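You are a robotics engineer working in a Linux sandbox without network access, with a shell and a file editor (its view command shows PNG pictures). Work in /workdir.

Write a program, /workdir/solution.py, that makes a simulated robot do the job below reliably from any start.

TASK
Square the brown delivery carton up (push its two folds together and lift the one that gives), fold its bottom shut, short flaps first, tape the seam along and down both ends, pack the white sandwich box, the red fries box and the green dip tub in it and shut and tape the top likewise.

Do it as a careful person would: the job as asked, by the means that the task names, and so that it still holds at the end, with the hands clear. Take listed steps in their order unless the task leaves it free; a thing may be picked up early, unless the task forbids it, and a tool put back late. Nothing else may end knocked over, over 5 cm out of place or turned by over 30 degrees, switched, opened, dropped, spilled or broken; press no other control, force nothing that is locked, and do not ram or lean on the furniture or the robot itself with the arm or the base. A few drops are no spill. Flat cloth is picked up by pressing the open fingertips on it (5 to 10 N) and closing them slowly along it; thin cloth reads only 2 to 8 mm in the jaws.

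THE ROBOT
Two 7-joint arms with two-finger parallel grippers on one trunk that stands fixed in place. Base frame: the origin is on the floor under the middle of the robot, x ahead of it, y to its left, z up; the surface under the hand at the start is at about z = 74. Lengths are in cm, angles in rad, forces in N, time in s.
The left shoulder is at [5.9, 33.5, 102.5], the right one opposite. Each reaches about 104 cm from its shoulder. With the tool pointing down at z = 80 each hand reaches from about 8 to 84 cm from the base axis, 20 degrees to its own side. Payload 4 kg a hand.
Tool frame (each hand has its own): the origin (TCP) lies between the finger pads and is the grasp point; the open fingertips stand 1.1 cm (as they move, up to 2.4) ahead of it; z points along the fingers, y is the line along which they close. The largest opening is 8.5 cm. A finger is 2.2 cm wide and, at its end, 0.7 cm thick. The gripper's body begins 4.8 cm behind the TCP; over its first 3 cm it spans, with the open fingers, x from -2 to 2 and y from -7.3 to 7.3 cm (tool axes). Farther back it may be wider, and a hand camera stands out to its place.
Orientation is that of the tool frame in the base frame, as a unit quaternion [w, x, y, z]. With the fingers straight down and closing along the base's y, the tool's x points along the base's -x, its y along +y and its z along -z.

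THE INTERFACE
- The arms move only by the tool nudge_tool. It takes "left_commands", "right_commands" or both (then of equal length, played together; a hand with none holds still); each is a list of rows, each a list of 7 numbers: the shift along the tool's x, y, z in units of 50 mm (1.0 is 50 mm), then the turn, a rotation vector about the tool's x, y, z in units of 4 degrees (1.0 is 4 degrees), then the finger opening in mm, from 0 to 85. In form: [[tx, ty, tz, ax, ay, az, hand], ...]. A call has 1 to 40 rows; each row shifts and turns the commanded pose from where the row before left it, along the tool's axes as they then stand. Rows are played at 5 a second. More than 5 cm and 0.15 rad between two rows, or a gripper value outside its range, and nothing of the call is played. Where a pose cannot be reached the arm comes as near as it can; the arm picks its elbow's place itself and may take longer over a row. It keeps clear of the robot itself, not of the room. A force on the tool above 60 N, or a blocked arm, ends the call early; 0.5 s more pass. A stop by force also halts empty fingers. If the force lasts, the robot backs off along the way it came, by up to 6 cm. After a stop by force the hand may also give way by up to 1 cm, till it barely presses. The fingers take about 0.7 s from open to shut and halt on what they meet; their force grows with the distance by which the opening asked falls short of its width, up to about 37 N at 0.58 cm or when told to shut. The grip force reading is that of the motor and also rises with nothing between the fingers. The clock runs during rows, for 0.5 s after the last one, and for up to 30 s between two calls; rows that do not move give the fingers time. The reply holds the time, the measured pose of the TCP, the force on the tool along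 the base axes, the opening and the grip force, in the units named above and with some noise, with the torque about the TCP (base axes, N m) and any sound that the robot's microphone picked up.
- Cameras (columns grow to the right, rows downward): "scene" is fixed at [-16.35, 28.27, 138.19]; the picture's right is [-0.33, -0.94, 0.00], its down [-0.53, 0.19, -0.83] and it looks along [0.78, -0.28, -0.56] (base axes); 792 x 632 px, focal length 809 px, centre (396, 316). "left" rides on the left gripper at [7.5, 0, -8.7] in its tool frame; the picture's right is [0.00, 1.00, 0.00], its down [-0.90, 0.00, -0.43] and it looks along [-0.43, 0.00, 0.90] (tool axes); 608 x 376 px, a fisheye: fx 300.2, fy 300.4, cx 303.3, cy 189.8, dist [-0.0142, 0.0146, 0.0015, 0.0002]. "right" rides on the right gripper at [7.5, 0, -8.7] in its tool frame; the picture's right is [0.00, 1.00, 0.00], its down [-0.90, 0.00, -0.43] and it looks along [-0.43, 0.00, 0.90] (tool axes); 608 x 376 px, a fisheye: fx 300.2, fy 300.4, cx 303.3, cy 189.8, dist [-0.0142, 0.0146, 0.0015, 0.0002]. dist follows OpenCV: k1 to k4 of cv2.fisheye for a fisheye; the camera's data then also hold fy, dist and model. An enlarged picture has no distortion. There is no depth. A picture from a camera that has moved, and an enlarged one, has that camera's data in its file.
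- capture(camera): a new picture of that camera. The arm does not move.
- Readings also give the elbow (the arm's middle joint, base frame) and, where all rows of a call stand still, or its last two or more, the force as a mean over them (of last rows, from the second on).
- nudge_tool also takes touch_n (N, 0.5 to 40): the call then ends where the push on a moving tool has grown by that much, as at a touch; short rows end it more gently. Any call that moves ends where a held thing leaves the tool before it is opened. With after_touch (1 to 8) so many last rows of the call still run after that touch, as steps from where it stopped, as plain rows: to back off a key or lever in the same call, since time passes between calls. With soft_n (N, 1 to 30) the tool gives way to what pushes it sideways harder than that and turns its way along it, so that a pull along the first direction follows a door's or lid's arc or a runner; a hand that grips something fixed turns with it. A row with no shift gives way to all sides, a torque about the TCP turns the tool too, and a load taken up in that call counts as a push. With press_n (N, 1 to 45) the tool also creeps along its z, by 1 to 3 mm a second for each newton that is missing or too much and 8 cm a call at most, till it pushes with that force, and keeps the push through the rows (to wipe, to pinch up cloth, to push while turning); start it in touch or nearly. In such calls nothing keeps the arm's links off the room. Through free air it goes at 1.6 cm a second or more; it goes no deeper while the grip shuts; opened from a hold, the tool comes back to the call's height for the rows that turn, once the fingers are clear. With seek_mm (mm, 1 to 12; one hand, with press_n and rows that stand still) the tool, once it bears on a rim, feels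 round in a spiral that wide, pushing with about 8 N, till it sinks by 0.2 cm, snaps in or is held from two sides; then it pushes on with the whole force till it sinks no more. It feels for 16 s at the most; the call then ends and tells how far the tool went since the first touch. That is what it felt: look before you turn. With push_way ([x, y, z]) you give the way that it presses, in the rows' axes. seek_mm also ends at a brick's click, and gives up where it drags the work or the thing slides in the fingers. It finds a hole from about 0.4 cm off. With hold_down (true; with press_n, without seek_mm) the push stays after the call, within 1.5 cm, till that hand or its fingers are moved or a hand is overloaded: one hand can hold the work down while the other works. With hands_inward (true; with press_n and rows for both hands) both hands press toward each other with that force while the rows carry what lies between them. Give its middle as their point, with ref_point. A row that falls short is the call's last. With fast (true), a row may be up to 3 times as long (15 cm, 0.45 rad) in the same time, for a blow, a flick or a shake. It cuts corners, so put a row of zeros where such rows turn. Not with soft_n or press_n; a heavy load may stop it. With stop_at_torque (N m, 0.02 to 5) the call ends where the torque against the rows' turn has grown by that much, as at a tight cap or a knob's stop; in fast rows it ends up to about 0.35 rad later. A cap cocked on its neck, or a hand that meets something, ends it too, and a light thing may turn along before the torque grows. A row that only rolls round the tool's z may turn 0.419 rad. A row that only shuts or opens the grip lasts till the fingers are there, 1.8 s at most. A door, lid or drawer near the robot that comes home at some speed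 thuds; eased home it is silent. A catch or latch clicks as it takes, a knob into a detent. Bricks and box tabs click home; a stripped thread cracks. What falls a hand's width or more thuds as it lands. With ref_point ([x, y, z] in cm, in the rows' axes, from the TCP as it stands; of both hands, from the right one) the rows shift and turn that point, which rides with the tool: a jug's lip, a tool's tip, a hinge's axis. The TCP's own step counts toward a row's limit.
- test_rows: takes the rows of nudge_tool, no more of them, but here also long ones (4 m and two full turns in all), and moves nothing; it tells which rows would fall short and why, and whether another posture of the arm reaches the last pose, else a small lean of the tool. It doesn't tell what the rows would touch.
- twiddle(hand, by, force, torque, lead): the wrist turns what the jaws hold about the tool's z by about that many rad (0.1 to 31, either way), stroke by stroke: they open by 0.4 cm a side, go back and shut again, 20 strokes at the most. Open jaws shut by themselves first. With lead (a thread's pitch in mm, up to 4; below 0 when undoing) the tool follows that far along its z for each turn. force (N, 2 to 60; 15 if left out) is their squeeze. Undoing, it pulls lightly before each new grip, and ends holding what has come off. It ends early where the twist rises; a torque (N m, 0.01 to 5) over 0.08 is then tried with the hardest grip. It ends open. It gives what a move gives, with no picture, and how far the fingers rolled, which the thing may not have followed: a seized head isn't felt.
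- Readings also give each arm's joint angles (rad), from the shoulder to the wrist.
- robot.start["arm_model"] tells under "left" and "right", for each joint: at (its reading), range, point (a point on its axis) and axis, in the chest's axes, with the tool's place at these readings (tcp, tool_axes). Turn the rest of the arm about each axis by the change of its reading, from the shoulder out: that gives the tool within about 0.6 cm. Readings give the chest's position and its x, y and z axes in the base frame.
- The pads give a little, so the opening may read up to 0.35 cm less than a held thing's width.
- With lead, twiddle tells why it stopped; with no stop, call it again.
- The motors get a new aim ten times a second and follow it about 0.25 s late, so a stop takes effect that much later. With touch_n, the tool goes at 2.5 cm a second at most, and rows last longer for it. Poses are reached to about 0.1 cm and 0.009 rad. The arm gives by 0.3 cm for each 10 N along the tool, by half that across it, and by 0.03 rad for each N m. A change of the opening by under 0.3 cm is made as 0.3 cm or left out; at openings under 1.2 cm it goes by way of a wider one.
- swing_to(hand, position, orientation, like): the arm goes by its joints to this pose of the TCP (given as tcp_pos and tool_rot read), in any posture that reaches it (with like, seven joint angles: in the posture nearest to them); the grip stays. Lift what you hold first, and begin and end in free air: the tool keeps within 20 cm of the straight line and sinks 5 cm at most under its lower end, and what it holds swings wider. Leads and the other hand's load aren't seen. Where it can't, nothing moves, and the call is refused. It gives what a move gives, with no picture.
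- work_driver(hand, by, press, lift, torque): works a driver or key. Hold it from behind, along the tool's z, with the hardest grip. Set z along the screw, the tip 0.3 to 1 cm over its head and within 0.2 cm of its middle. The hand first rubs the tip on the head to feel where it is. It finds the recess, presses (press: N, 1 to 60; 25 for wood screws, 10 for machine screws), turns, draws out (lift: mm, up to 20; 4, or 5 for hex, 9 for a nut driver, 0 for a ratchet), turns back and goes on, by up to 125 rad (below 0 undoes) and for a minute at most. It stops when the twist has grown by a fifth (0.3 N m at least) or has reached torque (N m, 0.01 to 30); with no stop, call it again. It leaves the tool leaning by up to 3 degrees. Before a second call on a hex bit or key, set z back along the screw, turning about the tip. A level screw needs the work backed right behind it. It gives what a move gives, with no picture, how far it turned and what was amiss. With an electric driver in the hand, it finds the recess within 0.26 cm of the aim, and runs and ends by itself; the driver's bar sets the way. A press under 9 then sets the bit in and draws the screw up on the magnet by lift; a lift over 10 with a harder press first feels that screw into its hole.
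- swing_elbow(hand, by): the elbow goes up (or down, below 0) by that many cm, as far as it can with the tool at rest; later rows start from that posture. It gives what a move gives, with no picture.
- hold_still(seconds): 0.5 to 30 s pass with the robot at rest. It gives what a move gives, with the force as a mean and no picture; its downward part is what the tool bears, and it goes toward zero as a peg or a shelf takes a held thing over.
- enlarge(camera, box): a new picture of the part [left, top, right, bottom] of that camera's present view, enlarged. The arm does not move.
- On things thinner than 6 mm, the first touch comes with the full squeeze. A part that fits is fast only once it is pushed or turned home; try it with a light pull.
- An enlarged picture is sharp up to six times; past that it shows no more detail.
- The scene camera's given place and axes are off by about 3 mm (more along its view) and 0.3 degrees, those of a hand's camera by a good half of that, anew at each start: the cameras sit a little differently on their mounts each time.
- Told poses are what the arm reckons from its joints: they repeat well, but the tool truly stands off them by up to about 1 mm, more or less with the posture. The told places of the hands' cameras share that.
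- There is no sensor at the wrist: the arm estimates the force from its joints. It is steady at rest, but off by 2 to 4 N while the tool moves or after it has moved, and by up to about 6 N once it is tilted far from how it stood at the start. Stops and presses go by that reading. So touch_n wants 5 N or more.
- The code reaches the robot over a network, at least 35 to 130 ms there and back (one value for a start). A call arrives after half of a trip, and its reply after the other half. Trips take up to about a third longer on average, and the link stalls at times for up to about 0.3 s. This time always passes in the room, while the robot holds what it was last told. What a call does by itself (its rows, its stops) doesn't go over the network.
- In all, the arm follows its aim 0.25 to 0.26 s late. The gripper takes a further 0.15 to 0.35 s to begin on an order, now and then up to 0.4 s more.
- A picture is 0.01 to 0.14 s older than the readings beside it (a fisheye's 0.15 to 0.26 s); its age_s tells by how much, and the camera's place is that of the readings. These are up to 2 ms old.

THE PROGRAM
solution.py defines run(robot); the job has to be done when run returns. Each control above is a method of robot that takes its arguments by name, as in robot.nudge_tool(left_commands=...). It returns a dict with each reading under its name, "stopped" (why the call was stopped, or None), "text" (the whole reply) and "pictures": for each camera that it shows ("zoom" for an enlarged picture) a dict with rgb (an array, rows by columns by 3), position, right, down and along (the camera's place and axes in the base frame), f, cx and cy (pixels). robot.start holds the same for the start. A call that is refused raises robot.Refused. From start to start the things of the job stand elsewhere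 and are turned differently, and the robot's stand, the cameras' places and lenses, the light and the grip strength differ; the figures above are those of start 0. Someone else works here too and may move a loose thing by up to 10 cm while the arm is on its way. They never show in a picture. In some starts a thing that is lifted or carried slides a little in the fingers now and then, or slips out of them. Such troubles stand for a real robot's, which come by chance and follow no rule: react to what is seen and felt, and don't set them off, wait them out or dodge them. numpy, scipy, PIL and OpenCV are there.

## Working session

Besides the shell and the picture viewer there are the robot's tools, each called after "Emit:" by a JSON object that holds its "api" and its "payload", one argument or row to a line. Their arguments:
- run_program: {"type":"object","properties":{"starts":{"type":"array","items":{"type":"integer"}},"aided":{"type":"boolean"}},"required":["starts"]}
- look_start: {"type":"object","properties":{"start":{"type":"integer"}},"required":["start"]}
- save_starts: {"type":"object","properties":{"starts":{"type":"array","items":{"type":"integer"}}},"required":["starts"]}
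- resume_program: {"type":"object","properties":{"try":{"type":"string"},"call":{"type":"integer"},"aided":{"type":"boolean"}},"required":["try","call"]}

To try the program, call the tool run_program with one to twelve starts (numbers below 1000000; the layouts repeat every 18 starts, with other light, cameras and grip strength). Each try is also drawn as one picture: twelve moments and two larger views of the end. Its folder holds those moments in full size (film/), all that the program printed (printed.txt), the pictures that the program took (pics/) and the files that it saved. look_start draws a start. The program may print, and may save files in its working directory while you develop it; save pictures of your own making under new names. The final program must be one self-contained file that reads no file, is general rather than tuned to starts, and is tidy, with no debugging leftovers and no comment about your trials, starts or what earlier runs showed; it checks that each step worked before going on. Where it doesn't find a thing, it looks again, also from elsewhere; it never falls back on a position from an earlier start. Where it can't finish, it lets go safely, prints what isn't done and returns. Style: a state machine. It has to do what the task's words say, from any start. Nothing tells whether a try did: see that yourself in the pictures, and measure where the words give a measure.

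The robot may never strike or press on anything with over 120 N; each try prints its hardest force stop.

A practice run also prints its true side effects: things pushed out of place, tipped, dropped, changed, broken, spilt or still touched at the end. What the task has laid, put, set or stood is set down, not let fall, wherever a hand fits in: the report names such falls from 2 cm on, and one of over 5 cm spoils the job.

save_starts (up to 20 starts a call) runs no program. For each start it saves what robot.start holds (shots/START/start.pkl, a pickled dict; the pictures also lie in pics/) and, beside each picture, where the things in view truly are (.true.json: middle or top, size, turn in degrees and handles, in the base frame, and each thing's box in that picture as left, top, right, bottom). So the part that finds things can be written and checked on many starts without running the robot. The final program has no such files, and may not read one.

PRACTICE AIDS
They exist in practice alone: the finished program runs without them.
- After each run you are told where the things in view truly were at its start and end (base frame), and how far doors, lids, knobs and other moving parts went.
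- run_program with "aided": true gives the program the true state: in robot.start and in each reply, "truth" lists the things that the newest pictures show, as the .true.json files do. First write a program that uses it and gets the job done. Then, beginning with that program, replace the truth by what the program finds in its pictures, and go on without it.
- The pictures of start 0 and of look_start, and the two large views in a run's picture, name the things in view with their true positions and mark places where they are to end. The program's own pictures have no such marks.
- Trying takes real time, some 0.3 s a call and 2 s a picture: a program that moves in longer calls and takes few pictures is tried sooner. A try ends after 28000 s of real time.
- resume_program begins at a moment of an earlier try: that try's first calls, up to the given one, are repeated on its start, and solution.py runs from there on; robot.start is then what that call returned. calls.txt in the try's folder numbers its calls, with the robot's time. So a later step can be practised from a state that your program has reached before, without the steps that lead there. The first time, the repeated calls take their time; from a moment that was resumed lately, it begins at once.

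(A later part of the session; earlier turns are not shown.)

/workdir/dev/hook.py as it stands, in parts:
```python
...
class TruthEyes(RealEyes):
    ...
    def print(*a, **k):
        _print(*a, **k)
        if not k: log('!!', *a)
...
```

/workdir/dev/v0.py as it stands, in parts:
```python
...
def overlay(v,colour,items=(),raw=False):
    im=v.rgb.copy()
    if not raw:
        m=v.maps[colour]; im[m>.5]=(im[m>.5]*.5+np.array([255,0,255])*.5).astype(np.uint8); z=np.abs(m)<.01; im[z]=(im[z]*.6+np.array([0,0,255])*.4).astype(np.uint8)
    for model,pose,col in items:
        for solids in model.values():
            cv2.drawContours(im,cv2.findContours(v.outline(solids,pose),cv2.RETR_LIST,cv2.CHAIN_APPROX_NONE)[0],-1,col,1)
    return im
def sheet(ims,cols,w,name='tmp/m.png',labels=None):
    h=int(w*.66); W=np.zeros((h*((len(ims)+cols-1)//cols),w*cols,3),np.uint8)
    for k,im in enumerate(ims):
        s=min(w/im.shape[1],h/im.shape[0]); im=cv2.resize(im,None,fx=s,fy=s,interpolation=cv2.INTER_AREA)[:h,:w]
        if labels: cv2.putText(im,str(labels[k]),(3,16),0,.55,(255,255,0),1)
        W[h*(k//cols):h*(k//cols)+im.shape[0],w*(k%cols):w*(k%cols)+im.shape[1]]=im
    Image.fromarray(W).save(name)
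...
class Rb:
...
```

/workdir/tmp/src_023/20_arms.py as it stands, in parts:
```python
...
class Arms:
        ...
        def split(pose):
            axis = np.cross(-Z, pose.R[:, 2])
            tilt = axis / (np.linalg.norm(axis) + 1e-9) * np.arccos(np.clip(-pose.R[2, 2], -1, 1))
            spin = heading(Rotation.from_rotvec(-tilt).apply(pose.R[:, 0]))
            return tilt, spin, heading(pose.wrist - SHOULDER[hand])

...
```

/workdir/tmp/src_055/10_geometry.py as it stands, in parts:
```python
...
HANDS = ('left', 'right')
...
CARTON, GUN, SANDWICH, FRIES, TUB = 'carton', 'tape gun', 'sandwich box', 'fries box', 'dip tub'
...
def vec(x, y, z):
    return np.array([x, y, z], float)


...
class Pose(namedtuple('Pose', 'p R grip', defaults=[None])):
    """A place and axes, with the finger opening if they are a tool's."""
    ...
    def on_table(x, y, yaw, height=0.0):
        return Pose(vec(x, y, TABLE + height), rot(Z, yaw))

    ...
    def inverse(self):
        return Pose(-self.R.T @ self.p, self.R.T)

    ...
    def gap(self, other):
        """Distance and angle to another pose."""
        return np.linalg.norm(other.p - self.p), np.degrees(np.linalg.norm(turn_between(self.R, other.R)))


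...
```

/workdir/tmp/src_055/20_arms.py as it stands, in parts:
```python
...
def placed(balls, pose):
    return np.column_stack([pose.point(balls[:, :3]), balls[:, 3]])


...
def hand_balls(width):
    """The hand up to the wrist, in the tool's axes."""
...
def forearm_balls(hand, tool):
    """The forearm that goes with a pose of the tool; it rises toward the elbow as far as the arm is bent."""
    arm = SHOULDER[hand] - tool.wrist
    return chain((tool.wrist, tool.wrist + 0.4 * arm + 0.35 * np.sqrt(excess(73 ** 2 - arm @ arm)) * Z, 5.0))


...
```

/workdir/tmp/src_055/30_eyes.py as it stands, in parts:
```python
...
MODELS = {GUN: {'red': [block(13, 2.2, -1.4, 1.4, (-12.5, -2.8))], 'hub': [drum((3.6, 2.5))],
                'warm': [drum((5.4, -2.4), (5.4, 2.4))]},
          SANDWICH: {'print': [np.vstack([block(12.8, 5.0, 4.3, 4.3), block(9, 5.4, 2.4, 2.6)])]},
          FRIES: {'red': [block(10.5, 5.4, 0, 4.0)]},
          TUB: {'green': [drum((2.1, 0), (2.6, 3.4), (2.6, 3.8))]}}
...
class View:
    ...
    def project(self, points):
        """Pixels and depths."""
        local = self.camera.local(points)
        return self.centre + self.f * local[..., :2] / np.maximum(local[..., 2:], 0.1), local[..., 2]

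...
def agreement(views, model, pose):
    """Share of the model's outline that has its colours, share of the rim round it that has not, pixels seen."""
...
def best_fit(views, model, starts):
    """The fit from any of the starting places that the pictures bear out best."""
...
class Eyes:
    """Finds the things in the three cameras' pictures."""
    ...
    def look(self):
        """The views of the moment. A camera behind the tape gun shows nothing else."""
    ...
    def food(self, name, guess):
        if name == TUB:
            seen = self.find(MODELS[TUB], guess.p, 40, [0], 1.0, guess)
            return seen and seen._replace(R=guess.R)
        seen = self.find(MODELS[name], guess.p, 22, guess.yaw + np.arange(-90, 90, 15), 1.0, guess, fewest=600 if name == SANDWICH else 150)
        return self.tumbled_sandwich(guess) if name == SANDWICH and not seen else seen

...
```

```bash
cd /workdir && cat src/50_job.py | sed -n 400,760p
```

```text
        self.lead(step=1.2, **flaps(range(deepest - 10, 49, -10)))
        self.lead(step=2, **{hand: way + hovers[hand] for hand, way in flaps([20], 2 * Z).items()})
        self.watch()
        if not self.looks_like(self.shape._replace(short=77), self.shape._replace(short=20)):
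            raise Trouble('the short flaps do not stay down')
        return self.fold_long

    def fold_long(self):
        """Crease the next long flap over the short ones, which the right hand holds down for the first."""
        arms, deck = self.arms, self.deck
        side, name = (-1, 'near') if self.shape.near < 30 else (1, 'far')
        rest = getattr(self.shape, name)

        def flap(angles, grip=0, back=0.0):
            return [at_long_flap(side, deck, angle, grip, back) for angle in angles]

        holder = [on_short_flaps(deck, height) for height in (12, 3, -1.5)] if side < 0 else watching('right', deck)
        self.find_carton(left=flap([rest], 40, 7) + flap([rest, 75]), right=holder)
        if self.put_right():
            return self.fold_long
        self.lead(step=2, left=flap([rest], 40, 7) + flap([rest], 40))
        arms.set_fingers('left', 0)
        if not 0.1 < arms.width('left') < 0.9:
            raise Trouble(f'the fingers missed the {name} flap')
        if side < 0:
            self.lead(step=1.5, hold=2, right=holder)
        self.lead(left=flap(range(rest + 5, 46, 5)))
        if side < 0:
            arms.move(step=2, right=[within_reach('right', self.box @ holder[0].moved(x * X), REACH) for x in (0, 12)])
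        self.lead(left=flap(range(50, 76, 5)))
        arms.wait(8)
        self.lead(left=flap(range(70, 39, -5)))
        arms.set_fingers('left', 30)
        self.lead(hold=1, left=flap([40], 40, 7))
        if not self.looks_like(self.shape._replace(**{name: 38}), self.shape._replace(**{name: 5})):
            raise Trouble(f'the {name} flap has sprung back')
        return self.fold_long if self.shape.far < 30 else self.fetch_gun

    # -------------------------------------------------------------------------------------- taping

    def fetch_gun(self):
        arms = self.arms

        def way(gun):
            skew = gun_skew(gun)
            grip = (gun @ gun_grip(skew)).opened(55 + 0.4 * abs(skew))
            upright = [self.box @ taping(x, self.deck + z, lean) @ gun_grip() for x, lean, z in self.COURSE]
            lifted = within_reach('right', grip.moved(3 * Z), LADEN)
            return {'right': [grip.moved(7 * Z), grip] + upending(lifted, upright[0], self.room) + upright}

        if not self.rolled:
            arms.travel(left=[self.box @ pose for pose in holding(self.deck)])
        self.gun = self.close_in(GUN, self.gun, self.eyes.gun, way)
        self.gun_home = self.gun_home or self.gun
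        self.take_handle(way(self.gun)['right'][1])
        arms.carrying['right'], arms.held['right'] = GUN, gun_grip()
        arms.move(step=0.7, right=[within_reach('right', arms.aim['right'].moved(lift * Z), LADEN) for lift in (1, 3)])
        return self.return_gun if self.rolled else self.tape

    def lower(self, hand, tool, name):
        """Bring a hand down beside or round a thing, feeling for anything in its way."""
        if self.arms.move(step=0.5, hold=1, touch=7, **{hand: [over(tool, 5), tool]}):
            raise Trouble(f'the fingers do not get down beside the {name}')

    def take_handle(self, tool):
        self.lower('right', tool, GUN)
        self.arms.set_fingers('right', 0)
        if abs(self.arms.width('right') - HANDLE) > 0.25:
            self.arms.set_fingers('right', 70)
            raise Trouble('the fingers missed the handle')

    def fallen_gun(self, guess):
        seen = self.eyes.fallen_gun(guess)
        return seen if seen and self.room(seen.p[None])[0] > 1 and self.bench.edge.local(seen.p)[1] > -1 else None

    def locate_gun(self):
        """See how the gun lies. One that has fallen may have to be tipped over, slid, turned round or turned over."""
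        gun = self.gun = self.look_around(GUN, self.gun, self.fallen_gun, ['right'])
        if on_edge(gun):
            handy = gun.point(GUN_GRIP)[2] > TABLE + 12 and self.box.local(gun.p)[0] > 16 and not taking(gun, self.room)
            return self.lift_gun if handy else self.push_gun
        turn = gun_turn(gun, self.room, self.bench.edge)
        return self.slide_gun if turn is None else self.push_gun if turn else self.overturn_gun if face_down(gun) else self.fetch_gun

    def lift_gun(self):
        """Take a gun that stands on its nose by the handle, to lay it back in its place."""
        def way(gun):
            grip = (gun @ gun_grip(gun_skew(gun))).opened(70)
            return {'right': [over(grip, 5).moved(-7 * grip.R[:, 2]), grip]}

        self.gun = self.close_in(GUN, self.gun, self.fallen_gun, way)
        self.take_handle(way(self.gun)['right'][1])
        self.arms.carrying['right'], self.arms.held['right'] = GUN, gun_grip()
        self.arms.shift(step=0.7, right=2 * Z + 2 * self.box.R[:, 0])
        return self.return_gun

    def slide_gun(self):
        self.gun = self.slide(GUN, self.gun, ['right'], lambda place: gun_turn(place, self.room, self.bench.edge) is not None)
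        return self.locate_gun

    def push_gun(self):
        """Tip the gun over, or push it round till its handle points toward the hand."""
        gun, room, edge = self.gun, self.room, self.bench.edge
        way = toppling(gun, room, edge) if on_edge(gun) else turning(gun, gun_turn(gun, room, edge), room)
        if not way:
            raise Trouble('the tape gun stands where no hand gets at it')
        self.stand_by('right')
        self.arms.travel(right=[within_reach('right', way[0].moved(9 * Z), REACH), *way])
        self.lower('right', way[0], GUN)
        self.arms.move(step=0.5, hold=2, touch=15, right=way)
        self.rise('right', height=18)
        return self.locate_gun

    def overturn_gun(self):
        """Stand the gun on its nose by a grip that lets it swivel, roll it half round and lay it on its back."""
        def way(gun):
            up, down = overturning(gun)
            return {'right': [up[0].moved(9 * Z).opened(55), *up, *down]}

        arms = self.arms
        self.gun = self.close_in(GUN, self.gun, self.eyes.overturned_gun, way)
        up, down = overturning(self.gun)
        self.take_handle(up[0])
        arms.set_fingers('right', 10 * HANDLE - 3)
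        arms.move(step=1, turn=6, right=up + down[:1])
        arms.move(step=0.5, hold=1, touch=15, right=down)
        self.release('right')
        self.rise('right', height=14)
        return self.locate_gun

    def gun_upright(self):
        return self.arms.carrying['right'] == GUN and (self.arms.aim['right'] @ self.arms.held['right'].inverse()).R[2, 2] < 0.5

    def roller(self, *spots):
        """The tool's poses for spots of the gun's roller: its x, the gun's lean, its height over the carton's top."""
        return [taping(x, self.deck + z, lean) @ self.arms.held['right'] for x, lean, z in spots]

    def tape(self):
        """Hold the long flaps shut and roll the tape up the right end, along the seam and down the left end."""
        arms, deck = self.arms, self.deck
        arms.move(right=upending(arms.aim['right'], self.box @ self.roller(self.COURSE[0])[0], self.room))
        self.find_carton(left=holding(deck))
        self.check_grip()
        self.lead(step=2, left=[on_long_flaps(deck, 12), on_long_flaps(deck, 7)])
        self.lead(step=1, left=on_long_flaps(deck, 0))
        self.lead(step=0.4, hold=3, left=on_long_flaps(deck, -2.2))

        self.lead(step=1.5, hold=2, right=self.roller((19, -32, -TAIL), (15.5, -32, -TAIL)))
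        roller = Roller(self, vec(14.5, -32, -TAIL), -X)
        roller.roll(*[(0, 0, TAIL / 2 - 0.1)] * 2)
        roller.lift((1.5, 7, 0.4), (1.5, 22, 2.8), to=(11.4, 8, 2.6))
        roller = Roller(self, vec(11.4, 8, 2), -Z)
        roller.roll(*[(-2.8, 0, 0)] * 3)
        self.lead(step=0.7, left=on_long_flaps(deck, 2, 85))
        self.lead(left=[on_long_flaps(deck, 3, 0).moved(-3 * X), beside_seam(deck, 3)])
        self.lead(step=0.5, hold=3, left=[beside_seam(deck, 0), beside_seam(deck, -1.5)])
        roller.roll(*[(-3, 4, 0)] * 5)
        roller.lift((-0.4, 2, 1.3), (-3, 12, 1.1), to=(-15.2, 58, -1))
        roller = Roller(self, vec(-14.5, 58, -1), X)
        roller.roll(*[(0, 0, 0.5 - TAIL / 2)] * 2)
        self.cut_tape(roller.spot)

        self.shape, self.rolled = Shape(self.shape.turns, short=90, near=90, far=90), True
        self.lead(step=1, left=beside_seam(deck, 4))
        self.lead(left=beside_seam(deck, 8).moved(-10 * X))
        return self.return_gun

    def check_grip(self):
        """See how the gun sits in the fingers, so that its roller comes square and in the middle onto the seam."""
        arms = self.arms
        offset = self.eyes.nose_offset(arms.aim['right'] @ arms.held['right'].inverse())
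        if abs(offset) > 3.5:
            raise Trouble('the tape gun sits askew in the fingers')
        arms.held['right'] = swivelled(offset).inverse() @ arms.held['right']

    def cut_tape(self, spot):
        """Lean the blade onto the tape, then take the gun back over the carton."""
        for lean in (49, 45, 41, 37, 33):
            self.lead(turn=2, hold=2, right=self.roller((spot[0], lean, spot[2])))
            if self.arms.heard.endswith('snap'):
                break
        self.lead(step=0.7, right=self.roller((-16.5, lean, spot[2])))
        self.lead(right=self.roller((-17, 24, 4), (20, 0, 5)))

    def return_gun(self):
        arms = self.arms
        self.gun = gun_rest(self.gun_home)
        if self.gun_upright():
            lifted = within_reach('right', (self.gun @ gun_grip()).moved(4 * Z), LADEN)
            arms.move(right=upending(lifted, self.box @ self.roller(self.COURSE[0])[0], self.room)[::-1])
        self.set_down('right', self.gun, 4)
        if not self.eyes.gun(self.gun):
            raise Trouble('the tape gun is not lying in its place')
        return self.inspect

    def inspect(self):
        """See that the flaps are shut and that the tape runs along the seam and down both ends."""
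        self.watch()
        turns = self.shape.turns
        shut = self.looks_like(Shape(turns, short=90, near=90, far=90), Shape(turns, short=77, near=38, far=38))
        self.rolled = False
        if not shut or not self.eyes.taped(self.box, self.deck):
            raise Trouble('the tape does not cover the seam and both ends')
        self.taped.add(turns)
        if turns == UPRIGHT:
            return self.finish
        far = not all(self.grip('right', name, {name: place}, packing=True) for name, place in self.food.items())
        self.work = self.bench.work_place(UPRIGHT, self.food, far)
        return self.turn

    # ------------------------------------------------------------------------------------- packing

    def grip(self, hand, name, food, packing=False):
        return choose_grip(hand, name, food, self.box, self.room, packing)

    def pack(self):
        """Choose how to go on with the next piece of food: it may first have to be passed on, or slid to where it can be."""
        name = next(iter(self.food))
        self.put_back()
        self.put_right()
        if self.grip('right', name, self.food, packing=True):
            return self.put_in
        return self.pass_on if any(self.grip(hand, name, self.food) for hand in HANDS) else self.slide_food

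    def put_in(self):
        arms, name = self.arms, next(iter(self.food))
        self.pick('right', name, 22, lambda held: self.box @ berths(name, held, self.packed)[0], packing=True)
        lowered, final = (berth @ arms.held['right'] for berth in berths(name, arms.held['right'], self.packed))
        self.find_carton(right=[lowered.moved(21 * Z), lowered])
        self.lead(step=1.5, right=[lowered.moved(21 * Z), lowered.moved(7 * Z)])
        if not self.lead(step=0.5, touch=8, right=lowered.moved(0.5 * Z)):
            self.lead(step=0.4, hold=2, right=[final.moved(0.5 * Z), final])
        place = arms.pose('right') @ arms.held['right'].inverse()
        if place.p[2] - TABLE + SIZE[name][2] > self.deck - 0.5:
            raise Trouble(f'the {name} does not go in')
        self.release('right')
        self.food[name] = Pose.on_table(*place.p[:2], place.yaw, place.p[2] - TABLE)
        arms.move(step=2, hold=1, right=arms.aim['right'].moved((TABLE + 22 - place.p[2]) * Z))
        return self.locate_food

    def locate_food(self):
        """See whether the piece of food that was held last lies in the carton, or where else."""
        name = next(iter(self.food))
        guess, find = self.food[name], lambda place: self.eyes.food(name, place)
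        hand = min(HANDS, key=lambda hand: self.arms.pose(hand).gap(guess)[0])
        self.box = self.eyes.carton(self.box, self.shape) or self.box
        seen = self.food[name] = find(guess) or self.look_around(name, guess, find, [hand])
        if outside(self.box.local(seen.p), HALF_LENGTH, HALF_WIDTH) < -1.5:
            self.packed[name] = self.box.inverse() @ self.food.pop(name)
        elif self.bench.off_board(seen.p) < 0:
            self.food[name] = Pose.on_table(*seen.p[:2], seen.yaw, BOARD)
        return self.pack if self.food else self.fold_short

    def pass_on(self):
        """Take a piece of food by any grip and set it down beside the carton."""
        name = next(iter(self.food))
        hand = 'left' if self.grip('left', name, self.food) else 'right'
        lift = 8 if self.box.local(self.food[name].p)[0] < -HALF_LENGTH else 22

        def spot(held):
            turns = range(0, 360, 15 if name == TUB else 180)
            return min((self.bench.spot(self.box) @ Pose(0 * X, rot(Z, turn)) for turn in turns),
                       key=lambda place: awkwardness(hand, place @ held, self.box))

        self.pick(hand, name, lift, spot)
        place = spot(self.arms.held[hand])
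        self.set_down(hand, place, lift - 1)
        self.food[name] = place
        return self.pack

    def slide_food(self):
        name = next(iter(self.food))
        self.food[name] = self.slide(name, self.food[name], HANDS,
                                     lambda place: any(self.grip(hand, name, {**self.food, name: place}) for hand in HANDS))
        return self.locate_food

    def pick(self, hand, name, lift, goal, packing=False):
        """Take a piece of food and lift it, in a posture that suits the place to which a grip takes it."""
        arms = self.arms

        def grip(place):
            self.food[name] = place
            choice = self.grip(hand, name, self.food, packing)
            if not choice:
                raise Trouble(f'the {hand} hand has no grip on the {name} where it lies')
            return choice

        def way(place):
            turned, held = grip(place)
            aloft = [within_reach(hand, (end @ held).moved(lift * Z)) for end in (turned, goal(held))]
            return {hand: [over(turned @ held, 8).opened(78), turned @ held, *aloft, goal(held) @ held]}

        self.stand_by(hand)
        place = self.close_in(name, self.food[name], lambda guess: self.eyes.food(name, guess), way)
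        self.food.update({other: self.eyes.food(other, guess) or guess for other, guess in self.food.items() if other != name})
        self.food[name], held = grip(place)
        tool = self.food[name] @ held
        arms.travel(**{hand: [over(tool, 5), *way(self.food[name])[hand][1:]]})
        self.lower(hand, tool, name)
        if not arms.grasp(hand, SIZE[name][1], 5):
            arms.set_fingers(hand, 78)
            raise Trouble(f'the fingers missed the {name}')
        arms.carrying[hand], arms.held[hand] = name, held
        arms.shift(step=0.7, **{hand: 2 * Z})
        self.rise(hand, height=tool.p[2] - TABLE + lift)

    def set_down(self, hand, place, height=7):
        """Put what a hand carries at the place and lift the hand off it."""
        arms = self.arms
        tool, reach = place @ arms.held[hand], LADEN if arms.carrying[hand] == GUN else REACH
        arms.travel(**{hand: [within_reach(hand, tool.moved(height * Z), reach), tool]})
        arms.move(step=1.2, **{hand: within_reach(hand, tool.moved(3 * Z), reach)})
        arms.move(step=0.5, hold=2, touch=12, **{hand: [tool.moved(0.8 * Z), tool.moved(0.4 * Z), tool]})
        self.release(hand)
        tool = arms.aim[hand]
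        arms.move(step=1.5, hold=1, **{hand: [over(tool, 3), within_reach(hand, over(tool, 7), REACH)]})

    def put_back(self):
        """Set down what the hands hold where it came from."""
        for hand, thing in self.arms.carrying.items():
            if thing:
                self.set_down(hand, gun_rest(self.gun_home) if thing == GUN else self.food[thing])

    def release(self, hand):
        self.arms.carrying[hand] = None
        self.arms.set_fingers(hand, max(50, 10 * self.arms.width(hand) + 8))

    # -------------------------------------------------------------------------------------- ending

    def finish(self):
        self.arms.travel(**{hand: parked(hand) for hand in HANDS})
        print('The carton is packed and taped.')

    def give_up(self):
        """Set down what the hands hold and tell what is left to do."""
        steps = {'squaring the carton': self.work, 'taping its bottom': BOTTOM_UP in self.taped,
                 'packing it': self.bench and not self.food, 'taping its top': UPRIGHT in self.taped}
        print('Not done: ' + (', '.join(step for step, done in steps.items() if not done) or 'tidying up'))
        self.put_back()


def run(robot):
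    job = Job(robot)
    job.run(job.survey)
```

```bash
cd /workdir && ls -la dev/v6[3-6].py; for f in 64 65 66; do echo "--- $f"; cat dev/v$f.py; done; cat vt.sh; ls runs/055_start306 | head; ls runs/055_start306/pics | tail -30; tail -20 runs/055_start306/printed.txt
```

```text
-rw-r--r-- 1 agent agent  546 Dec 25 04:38 dev/v63.py
-rw-r--r-- 1 agent agent 1340 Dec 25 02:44 dev/v64.py
-rw-r--r-- 1 agent agent 1986 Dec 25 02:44 dev/v65.py
-rw-r--r-- 1 agent agent 1692 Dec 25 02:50 dev/v66.py
--- 64
def tbox(t):
    c=t['C']
    if 'C left wall' in t and 'C right wall' in t and t['C left wall']['now'] > 70 and c['tilt'] > 20:
        l, r = np.array(t['C left wall']['centre']), np.array(t['C right wall']['centre'])
        yaw = heading(r - l)
        if c['tilt'] > 80 and c['tilt'] < 100 and abs(wrap(c['yaw'] - yaw, 180)) < 8: yaw += wrap(c['yaw'] - yaw, 180)
        return Pose.on_table(*((l + r) / 2)[:2], yaw)
    return Pose.on_table(*c['centre'][:2], c['yaw'])
def tturns(t):
    z=t['C']['centre'][2]-TABLE
    return LYING if z < 2.5 else UPRIGHT if z < 8 else BOTTOM_UP if z < 15.5 else ON_ITS_SIDE
def err(t,p): 
    d=t.local(p.p); return f'({d[0]:5.1f} {d[1]:5.1f} {wrap(p.yaw-t.yaw):5.1f})'
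for f in json.load(open('tmp/turn_looks.json')):
    r=load(f); T=tbox(r['truth']); tt=tturns(r['truth']); sh=r['shapes'][0]; box=r['guess']
    e=eyes_of(r); vs=e.look(); t0=time.process_time()
    if sh.turns==1: got,pose=e.likeliest(box,r['shapes'])
    else: got,pose=e.stance(box,Shape(1,90,90,90,90) if sh.turns==2 else Shape(2))
    d=T.local(pose.p)
    print(f"{f[5:17]} {f[-18:-14]} {sh.turns} true {tt} got {got.turns} guess{err(T,box)} fit{err(T,pose)} tails {e.tails(pose,got.turns):.2f} {time.process_time()-t0:.1f}s",'BAD' if got.turns!=tt or abs(d[:2]).max()>1 or abs(wrap(T.yaw-pose.yaw))>4 else '',flush=True)
--- 65
def tbox(t):
    c=t['C']
    if 'C left wall' in t and 'C right wall' in t and t['C left wall']['now'] > 70 and c['tilt'] > 20:
        l, r = np.array(t['C left wall']['centre']), np.array(t['C right wall']['centre'])
        yaw = heading(r - l)
        if c['tilt'] > 80 and c['tilt'] < 100 and abs(wrap(c['yaw'] - yaw, 180)) < 8: yaw += wrap(c['yaw'] - yaw, 180)
        return Pose.on_table(*((l + r) / 2)[:2], yaw)
    return Pose.on_table(*c['centre'][:2], c['yaw'])
def tturns(t):
    z=t['C']['centre'][2]-TABLE
    return LYING if z < 2.5 else UPRIGHT if z < 8 else BOTTOM_UP if z < 15.5 else ON_ITS_SIDE
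def err(t,p): 
    d=t.local(p.p); return f'({d[0]:5.1f} {d[1]:5.1f} {wrap(p.yaw-t.yaw):5.1f})'
# old against new order of moves in refine
import inspect
new=refine
src=open('tmp/src_043/30_eyes.py').read(); ns=dict(globals()); exec(src[src.index('def refine('):src.index('def agreement(')],ns); old=ns['refine']
import collections; stat=collections.defaultdict(list)
for f in sorted(glob.glob('runs/043*/look_*.pkl')):
    kind=f.split('_')[-1][:-4]
    if kind not in ('carton','likeliest','gun','food'): continue
    r=load(f); e=eyes_of(r); e.look(); out=[]
    for refine in (old,new):
        if kind=='carton': p=e.carton(r['guess'],r['shape'])
        elif kind=='likeliest': s,p=e.likeliest(r['guess'],r['shapes']); out.append(s)
        elif kind=='gun': p=e.gun(r['guess'])
        else: p=e.food(r['name'],r['guess'])
        out.append(p)
    if kind=='likeliest':
        if out[0]!=out[2]: print('SHAPE',f,out[0],out[2])
        out=out[1::2]
    a,b=out
    if bool(a)!=bool(b): print('NONE',f,a,b)
    elif a:
        d,ang=a.gap(b); stat[kind].append((d,ang))
        if d>.6 or ang>3 and r.get('name')!=TUB: print(f,r['where'],r.get('name'),round(d,1),round(ang,1),*( [err(tbox(r['truth']),a),err(tbox(r['truth']),b)] if kind in('carton','likeliest') else []),flush=True)
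for k,v in stat.items(): print(k,len(v),np.percentile(v,[50,90,100],axis=0).T)
--- 66
def tbox(t):
    c=t['C']
    if 'C left wall' in t and 'C right wall' in t and t['C left wall']['now'] > 70 and c['tilt'] > 20:
        l, r = np.array(t['C left wall']['centre']), np.array(t['C right wall']['centre'])
        yaw = heading(r - l)
        if c['tilt'] > 80 and c['tilt'] < 100 and abs(wrap(c['yaw'] - yaw, 180)) < 8: yaw += wrap(c['yaw'] - yaw, 180)
        return Pose.on_table(*((l + r) / 2)[:2], yaw)
    return Pose.on_table(*c['centre'][:2], c['yaw'])
def tturns(t):
    z=t['C']['centre'][2]-TABLE
    return LYING if z < 2.5 else UPRIGHT if z < 8 else BOTTOM_UP if z < 15.5 else ON_ITS_SIDE
def err(t,p): 
    d=t.local(p.p); return f'({d[0]:5.1f} {d[1]:5.1f} {wrap(p.yaw-t.yaw):5.1f})'
rows=[]
for f in json.load(open('tmp/turn_looks.json')):
    r=pickle.load(open(f,'rb'))
    if r['shapes'][0][1]==1: continue
    r=load(f); tt=tturns(r['truth']); sh=r['shapes'][0]; box=r['guess']
    e=eyes_of(r); vs=e.look(); o={}
    before=Shape(1,90,90,90,90) if sh.turns==2 else Shape(2)
    for shape in (before, *map(Shape, range(before.turns + 1, UPRIGHT + 1))):
        place = max((box.moved(shift * box.R[:, 1]) for shift in np.linspace(-6, 6, 49)), key=lambda place: sum(view.score(carton_model(shape), place) for view in vs))
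        o[shape.turns]=(e.tails(place,shape.turns), max(e.tails(place.moved(d*box.R[:,1]),shape.turns) for d in (-.5,0,.5)))
    rows.append((o[tt][0]-max(v[0] for k,v in o.items() if k!=tt),o[tt][1]-max(v[1] for k,v in o.items() if k!=tt),f[5:17],tt,{k:np.round(v,2) for k,v in o.items()}))
for r in sorted(rows,key=lambda r:r[0])[:10]: print(r)
print('largest false',np.max([[v for k,v in r[4].items() if k!=r[3]][0] for r in rows],0))
#!/bin/bash
cd /workdir; n=$1; shift; cat src/10_geometry.py src/20_arms.py src/3*.py src/40_poses.py dev/v0.py dev/$n.py > tmp/t_$n.py; python3 tmp/t_$n.py "$@"
calls.txt
film
film.png
pics
printed.txt
solution.py
367_scene.json
367_scene.png
368_left.json
368_left.png
369_right.json
369_right.png
371_scene.json
371_scene.png
372_left.json
372_left.png
373_right.json
373_right.png
375_scene.json
375_scene.png
376_left.json
376_left.png
377_right.json
377_right.png
379_scene.json
379_scene.png
380_left.json
380_left.png
381_right.json
381_right.png
383_scene.json
383_scene.png
384_left.json
384_left.png
385_right.json
385_right.png
locate_food: the fries box is not to be seen
locate_food: the fries box is not to be seen
locate_food: the fries box is not to be seen
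locate_food: the fries box is not to be seen
locate_food: the fries box is not to be seen
Not done: packing it, taping its top
```

```bash
cd /workdir && sed -n 270,300p runs/055_start306/calls.txt | cut -c1-220; cat runs/055_start306/pics/285_*.json | head -50; cat src/20_arms.py | sed -n 1,140p
```

```text
270 557.0 s capture
271 557.2 s capture
272 561.7 s nudge_tool
273 561.7 s capture
274 562.1 s capture
275 562.3 s capture
276 568.6 s nudge_tool
277 568.7 s capture
278 569.0 s capture
279 569.2 s capture
280 573.6 s nudge_tool
281 573.6 s capture
282 573.9 s capture
283 574.2 s capture
284 578.8 s nudge_tool
285 578.9 s capture
286 579.2 s capture
287 579.4 s capture
288 583.7 s nudge_tool
289 583.8 s capture
290 584.0 s capture
291 584.2 s capture
292 588.3 s nudge_tool
293 588.4 s capture
294 588.7 s capture
295 588.9 s capture
296 594.1 s nudge_tool
297 594.2 s capture
298 594.4 s capture
299 594.6 s capture
300 598.9 s nudge_tool
{"position": [70.36, -8.9, 109.53], "right": [0.4918, -0.8677, -0.0717], "down": [-0.8495, -0.4963, 0.179], "along": [-0.1909, -0.0271, -0.9812], "f": 300.2, "cx": 303.3, "cy": 189.8, "fy": 300.4, "dist": [-0.0142, 0.0146, 0.0015, 0.0002], "model": "fisheye", "age_s": 0.238}# -------------------------------------------------------------------------------------------- arms

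def chain(*links):
    """Rows of centre and radius of the balls that cover rods, each given by its ends and its radius."""
    return np.array([[*centre, radius] for a, b, radius in links
                     for centre in np.linspace(a, b, 2 + int(1.3 * np.linalg.norm(b - a) / radius))])


def placed(balls, pose):
    return np.column_stack([pose.point(balls[:, :3]), balls[:, 3]])


@lru_cache(None)
def hand_balls(width):
    """The hand up to the wrist, in the tool's axes."""
    links = [(-WRIST * Z, -12 * Z, 5.0), (vec(-3, 0, -10), vec(8, 0, -10), 3.0), (vec(5.5, -3, -16), vec(5.5, 3, -16), 3.2)]
    for side in (-1, 1):
        pad, knuckle = vec(0, side * (width / 2 + 0.6), -2), vec(0, side * (4.2 + 0.175 * width), -6)
        links += [(pad + 3.4 * Z, pad, 1.5), (pad - Z, knuckle, 2.2), (knuckle, -9 * Z, 2.6), (pad - Z, -8 * Z, 2.0)]
    return chain(*links)


def forearm_balls(hand, tool):
    """The forearm that goes with a pose of the tool; it rises toward the elbow as far as the arm is bent."""
    arm = SHOULDER[hand] - tool.wrist
    return chain((tool.wrist, tool.wrist + 0.4 * arm + 0.35 * np.sqrt(excess(73 ** 2 - arm @ arm)) * Z, 5.0))


@lru_cache(None)
def thing_balls(name):
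    """A thing that is carried, in its own axes."""
    if name == GUN:
        return chain((vec(-18, -2.8, 0), vec(-6, -2.8, 0), 2.5), (0 * X, 0.1 * X, 7.0), (vec(6, -3, 0), ROLLER, 4.0))
    length, width, height = SIZE[name]
    end = vec(max(length / 2 - 2, 0.1), 0, 0)
    return chain((height / 2 * Z - end, height / 2 * Z + end, 4.0))


class Linkage:
    """The joints of one arm, after the model that the robot gives. It takes many postures at once."""

    ELBOW_IN = {'left': -0.7, 'right': 0.4}     # the left elbow leaves room for the arm with the tape gun

    def __init__(self, start, hand):
        model = {key: np.array(value, float) for key, value in start['arm_model'][hand].items()}
        chest = Pose(np.array(start['chest position'], float), np.array(start['chest axes'], float).T)
        self.hand, self.rest, self.ends = hand, model['at'], model['range'][:, 1] - 0.02
        self.points, self.axes = chest.point(model['point']), model['axis'] @ chest.R.T
        self.tool = chest @ Pose(model['tcp'], Rotation.from_matrix(model['tool_axes'].T).as_matrix())

    def forward(self, joints):
        """The tool's places and axes, and a point on and the way of each joint's axis."""
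        place, frame, points, axes = np.zeros((len(joints), 3)), np.tile(np.eye(3), (len(joints), 1, 1)), [], []
        for point, axis, angles in zip(self.points, self.axes, (joints - self.rest).T):
            points.append(place + frame @ point)
            axes.append(frame @ axis)
            frame = frame @ Rotation.from_rotvec(np.outer(angles, axis)).as_matrix()
            place = points[-1] - frame @ point
        return place + frame @ self.tool.p, frame @ self.tool.R, np.stack(points, 1), np.stack(axes, 1)

    def poses(self, joints):
        return [Pose(*pair) for pair in zip(*self.forward(joints)[:2])]

    def approach(self, joints, goal, rounds):
        """The nearest postures that reach the goal, and by how much they miss it."""
        for _ in range(rounds):
            place, frame, points, axes = self.forward(joints)
            miss = np.hstack([(goal.p - place) / 30, Rotation.from_matrix(goal.R @ frame.swapaxes(1, 2)).as_rotvec()])
            rates = np.dstack([np.cross(axes, place[:, None] - points) / 30, axes])
            step = (rates @ np.linalg.solve(rates.swapaxes(1, 2) @ rates + 0.002 * np.eye(6), miss[..., None]))[..., 0]
            joints = np.clip(joints + step / np.maximum(2.5 * np.abs(step).max(1, keepdims=True), 1), -self.ends, self.ends)
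        return joints, np.linalg.norm(miss, axis=1)

    def strain(self, joints, way):
        """How badly the postures suit a way: joints near their ends, a straight wrist, an elbow turned in."""
        worst = np.zeros(len(joints))
        for goal in way:
            joints, miss = self.approach(joints, goal, 3)
            tight = excess(np.array([0.6, 0.3, 0.6, 0.1, 0.7, 0.3, 0.6]) - self.ends + np.abs(joints)).sum(1)
            elbow = excess(joints[:, 2] - self.ELBOW_IN[self.hand]) + excess(-1.3 - joints[:, 2]) + 2 * excess(np.abs(joints[:, 1] - 0.6) - 0.7)
            straight = excess(0.35 - np.abs(joints[:, 5]))
            worst = np.maximum(worst, 60 * excess(miss - 0.005) + 4 * tight + 1.5 * elbow + 5 * straight)
        return worst

    def best_posture(self, now, way):
        """The posture at the start of a way that suits it best, and its strain."""
        bearing = SIDE[self.hand] * np.radians(heading(way[0].wrist - SHOULDER[self.hand]))
        seeds = [[bearing + 0.6 * elbow, 0.7, elbow, 1.6, roll, bend, spin] for elbow, roll, bend, spin in
                 product((-1.2, -0.6, 0, 0.6, 1.2), (-1, 1), (-0.9, 0.9), (-2, 0, 2))]
        joints, miss = self.approach(np.array([now, *seeds]), way[0], 25)
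        joints = joints[(miss < miss.min() + 0.004)]
        strain = self.strain(joints, way) + 10 * excess(-joints[:, 3])
        best = np.argmin(strain + 0.06 * np.abs(joints - now).max(1))
        return joints[best], strain[best]

    def legs(self, start, end):
        """Postures that cut a swing into pieces in which the tool goes fairly straight."""
        places = self.forward(np.linspace(start, end, 9))[0]
        bow = np.linalg.norm(places - np.linspace(places[0], places[-1], 9), axis=1).max()
        if bow < 14 and places[:, 2].min() > places[[0, -1], 2].min() - 3:
            return [end]
        return self.legs(start, (start + end) / 2) + self.legs((start + end) / 2, end)


def in_steps(starts, ways, step, turn):
    """The hands' ways as rows of poses, the same number for each hand."""
    rows, last = [], starts
    for index in range(max(map(len, ways.values()))):
        goals = {hand: way[min(index, len(way) - 1)] for hand, way in ways.items()}
        goals = {hand: goal.opened(last[hand].grip) if goal.grip is None else goal for hand, goal in goals.items()}
        need = max(max(np.array(last[hand].gap(goal)) / (step, turn)) for hand, goal in goals.items())
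        parts = max(1, int(np.ceil(need - 1e-6)))
        rows += [{hand: last[hand].toward(goal, k / parts) for hand, goal in goals.items()} for k in range(1, parts + 1)]
        last = goals
    return rows


def listed(way):
    return [way] if isinstance(way, Pose) else list(way)


class Arms:
    """Moves the hands through absolute poses and keeps the newest readings."""

    def __init__(self, robot, clearance):
        self.robot, self.clearance = robot, clearance
        self.reading = robot.start
        self.linkage = {hand: Linkage(robot.start, hand) for hand in HANDS}
        self.aim = {hand: self.pose(hand).opened(min(85.0, 10 * self.width(hand))) for hand in HANDS}
        self.carrying = dict.fromkeys(HANDS)
        self.held = dict.fromkeys(HANDS)    # the tool, in the axes of the thing that it carries
        self.heard = ''

    def pose(self, hand):
        w, x, y, z = self.reading[hand + '_tool_rot']
        return Pose(np.array(self.reading[hand + '_tcp_pos'], float), Rotation.from_quat([x, y, z, w]).as_matrix())

    def joints(self, hand):
        return np.array(self.reading[hand + '_joint angles'], float)
```

```bash
cd /workdir && sed -n 140,200p src/20_arms.py; cat >> dev/v0.py <<'EOF'

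class PicArms:
    """Arms as far as the hand cameras' places tell."""
    def __init__(s,pics):
        s.tool={}; s.carrying=dict.fromkeys(HANDS); s.reading={}
        mount=Pose(vec(7.5,0,-8.7),np.column_stack([[0,1,0],[-.902,0,-.431],[-.431,0,.902]]))
        for h in HANDS:
            p=pics[h]; s.tool[h]=Pose(np.array(p['position'],float),np.column_stack([p['right'],p['down'],p['along']]))@mount.inverse()
    def pose(s,h): return s.tool[h]
    def balls(s,h): return np.vstack([placed(hand_balls(6),s.tool[h]),forearm_balls(h,s.tool[h])])
    def load(s,h): return np.zeros((0,4))
def pic_eyes(run,n):
    pics={}
    for k,c in enumerate(('scene','left','right')):
        f=f'runs/{run}/pics/{n+k:03d}_{c}'
        pics[c]={**json.load(open(f+'.json')),'rgb':np.array(Image.open(f+'.png').convert('RGB'))}
    return Eyes(Rb(pics),PicArms(pics))
def triples(run):
    names=sorted(glob.glob(f'runs/{run}/pics/*_scene.png')); import os
    ns=[int(os.path.basename(f).split('_')[0]) for f in names]
    return sorted(n for n in ns if os.path.exists(f'runs/{run}/pics/{n+1:03d}_left.png') and os.path.exists(f'runs/{run}/pics/{n+2:03d}_right.png'))
EOF
cat > dev/v67.py <<'EOF'
run='055_start306'; T=Pose.on_table(65.5,-10.7,-151,0.4)
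ns=[n for n in triples(run) if 255<n<300]; print(ns)
ims=[];lab=[]
for n in ns[:8]:
    e=pic_eyes(run,n); vs=e.look()
    p=best_fit(vs,MODELS[FRIES],[T])
    print(n,T.gap(p),np.round(agreement(vs,MODELS[FRIES],p),2),[np.round(agreement([v],MODELS[FRIES],p),2) for v in vs], e.food(FRIES,T) is not None)
    v=vs[2]; c=v.project(T.p)[0].astype(int); x0,y0=np.clip(c-[120,80],0,[560,320])
    for raw in (True,False):
        ims.append(overlay(v,'red',[] if raw else [(MODELS[FRIES],T,(0,255,0))],raw)[y0:y0+160,x0:x0+240]); lab.append(n)
sheet(ims,4,400,labels=lab)
EOF
./vt.sh v67
```

```text
    def force(self, hand):
        return np.array(self.reading[hand + '_ft_force'], float)

    def moment(self, hand):
        return np.array(self.reading[hand + '_moment'], float)

    def width(self, hand):
        return self.reading[hand + '_width']

    def lag(self, hand):
        """How far a load keeps the tool from its aim."""
        return self.pose(hand).p - self.aim[hand].p

    def spread(self, box):
        """How far the carton keeps the hands apart."""
        return (self.lag('right') - self.lag('left')) @ box.R[:, 0]

    def squeeze(self, box):
        """The mean force with which the hands push the carton's ends together."""
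        return (self.force('right') - self.force('left')) @ box.R[:, 0] / 2

    def balls(self, hand):
        """Rows of centre and radius of balls that cover an arm."""
        tool, elbow = self.pose(hand), np.array(self.reading[hand + '_elbow'])
        return np.vstack([chain((SHOULDER[hand], elbow, 6.5), (elbow, tool.wrist, 6.0)), placed(hand_balls(self.width(hand)), tool)])

    def load(self, hand):
        """The same for what a hand carries, in the tool's axes."""
        return placed(thing_balls(self.carrying[hand]), self.held[hand].inverse()) if self.carrying[hand] else np.zeros((0, 4))

    def settle(self, *hands):
        """Take the measured poses for the aims."""
        for hand in hands:
            self.aim[hand] = self.pose(hand).opened(self.aim[hand].grip)

    def wait(self, seconds):
        self.reading = self.robot.hold_still(seconds=seconds)

    def move(self, step=3.0, turn=8.0, hold=0, touch=None, **ways):
        """Lead hands through a pose or a list of poses each. Tells whether a touch of the given force ended it."""
        rows = in_steps(self.aim, {hand: listed(way) for hand, way in ways.items()}, step, turn)
        rows += rows[-1:] * hold
        self.heard = ''
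        while rows:
            if any(self.aim[hand].gap(goal)[0] > 4.9 or self.aim[hand].gap(goal)[1] > 8.5 for hand, goal in rows[0].items()):
                rows[:1] = in_steps(self.aim, {hand: [goal] for hand, goal in rows[0].items()}, step, turn)
            played, stop = self._play(rows[:40], **({'touch_n': touch} if touch else {}))
            if stop and 'as was asked' in stop:
                return True
            if stop and 'left the tool' not in stop:
                raise Trouble(f'an arm was stopped: {stop}')
            self._check_loads(stop)
            for hand, goal in rows[played - 1].items():
                distance, angle = self.aim[hand].gap(goal)
                if not stop and (distance > 1.5 or angle > 6):
                    raise OutOfReach(f'the {hand} arm does not get there')
            rows = rows[played:]
        return False

    def shift(self, step=3.0, **shifts):
[261, 266, 275, 283, 287, 291, 295, 299]
261 (np.float64(15.581295645229517), np.float64(59.62462979352148)) [0. 1. 0.] [array([0., 1., 0.]), array([0., 0., 0.]), array([0., 1., 0.])] False
266 (np.float64(14.62317819357853), np.float64(51.49399845804127)) [0. 1. 0.] [array([0., 1., 0.]), array([0., 0., 0.]), array([0., 0., 0.])] False
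275 (np.float64(9.545536941659849), np.float64(33.87763056450083)) [   0.74    0.26 4201.  ] [array([0., 1., 0.]), array([0., 0., 0.]), array([   1.  ,    0.02, 4201.  ])] False
283 (np.float64(0.22360679774998443), np.float64(0.0)) [   0.5     0.99 4427.  ] [array([  0.34,   1.  , 468.  ]), array([0., 1., 0.]), array([   1.  ,    0.98, 3959.  ])] False
287 (np.float64(0.20016771001524958), np.float64(1.355105222580033)) [   0.38    1.   2699.6 ] [array([  0.33,   1.  , 457.6 ]), array([0., 1., 0.]), array([   0.99,    1.  , 2242.  ])] True
291 (np.float64(0.22360679774997963), np.float64(0.0)) [   0.39    1.   2843.6 ] [array([  0.33,   1.  , 455.6 ]), array([0., 1., 0.]), array([   0.99,    1.  , 2388.  ])] False
295 (np.float64(0.22360679774998443), np.float64(0.0)) [   0.38    1.   2674.  ] [array([  0.33,   1.  , 458.  ]), array([0., 1., 0.]), array([   0.98,    1.  , 2216.  ])] True
299 (np.float64(0.5656854249492401), np.float64(0.0)) [   0.39    0.99 2744.2 ] [array([  0.32,   1.  , 439.2 ]), array([0., 1., 0.]), array([   0.98,    0.97, 2305.  ])] False
```

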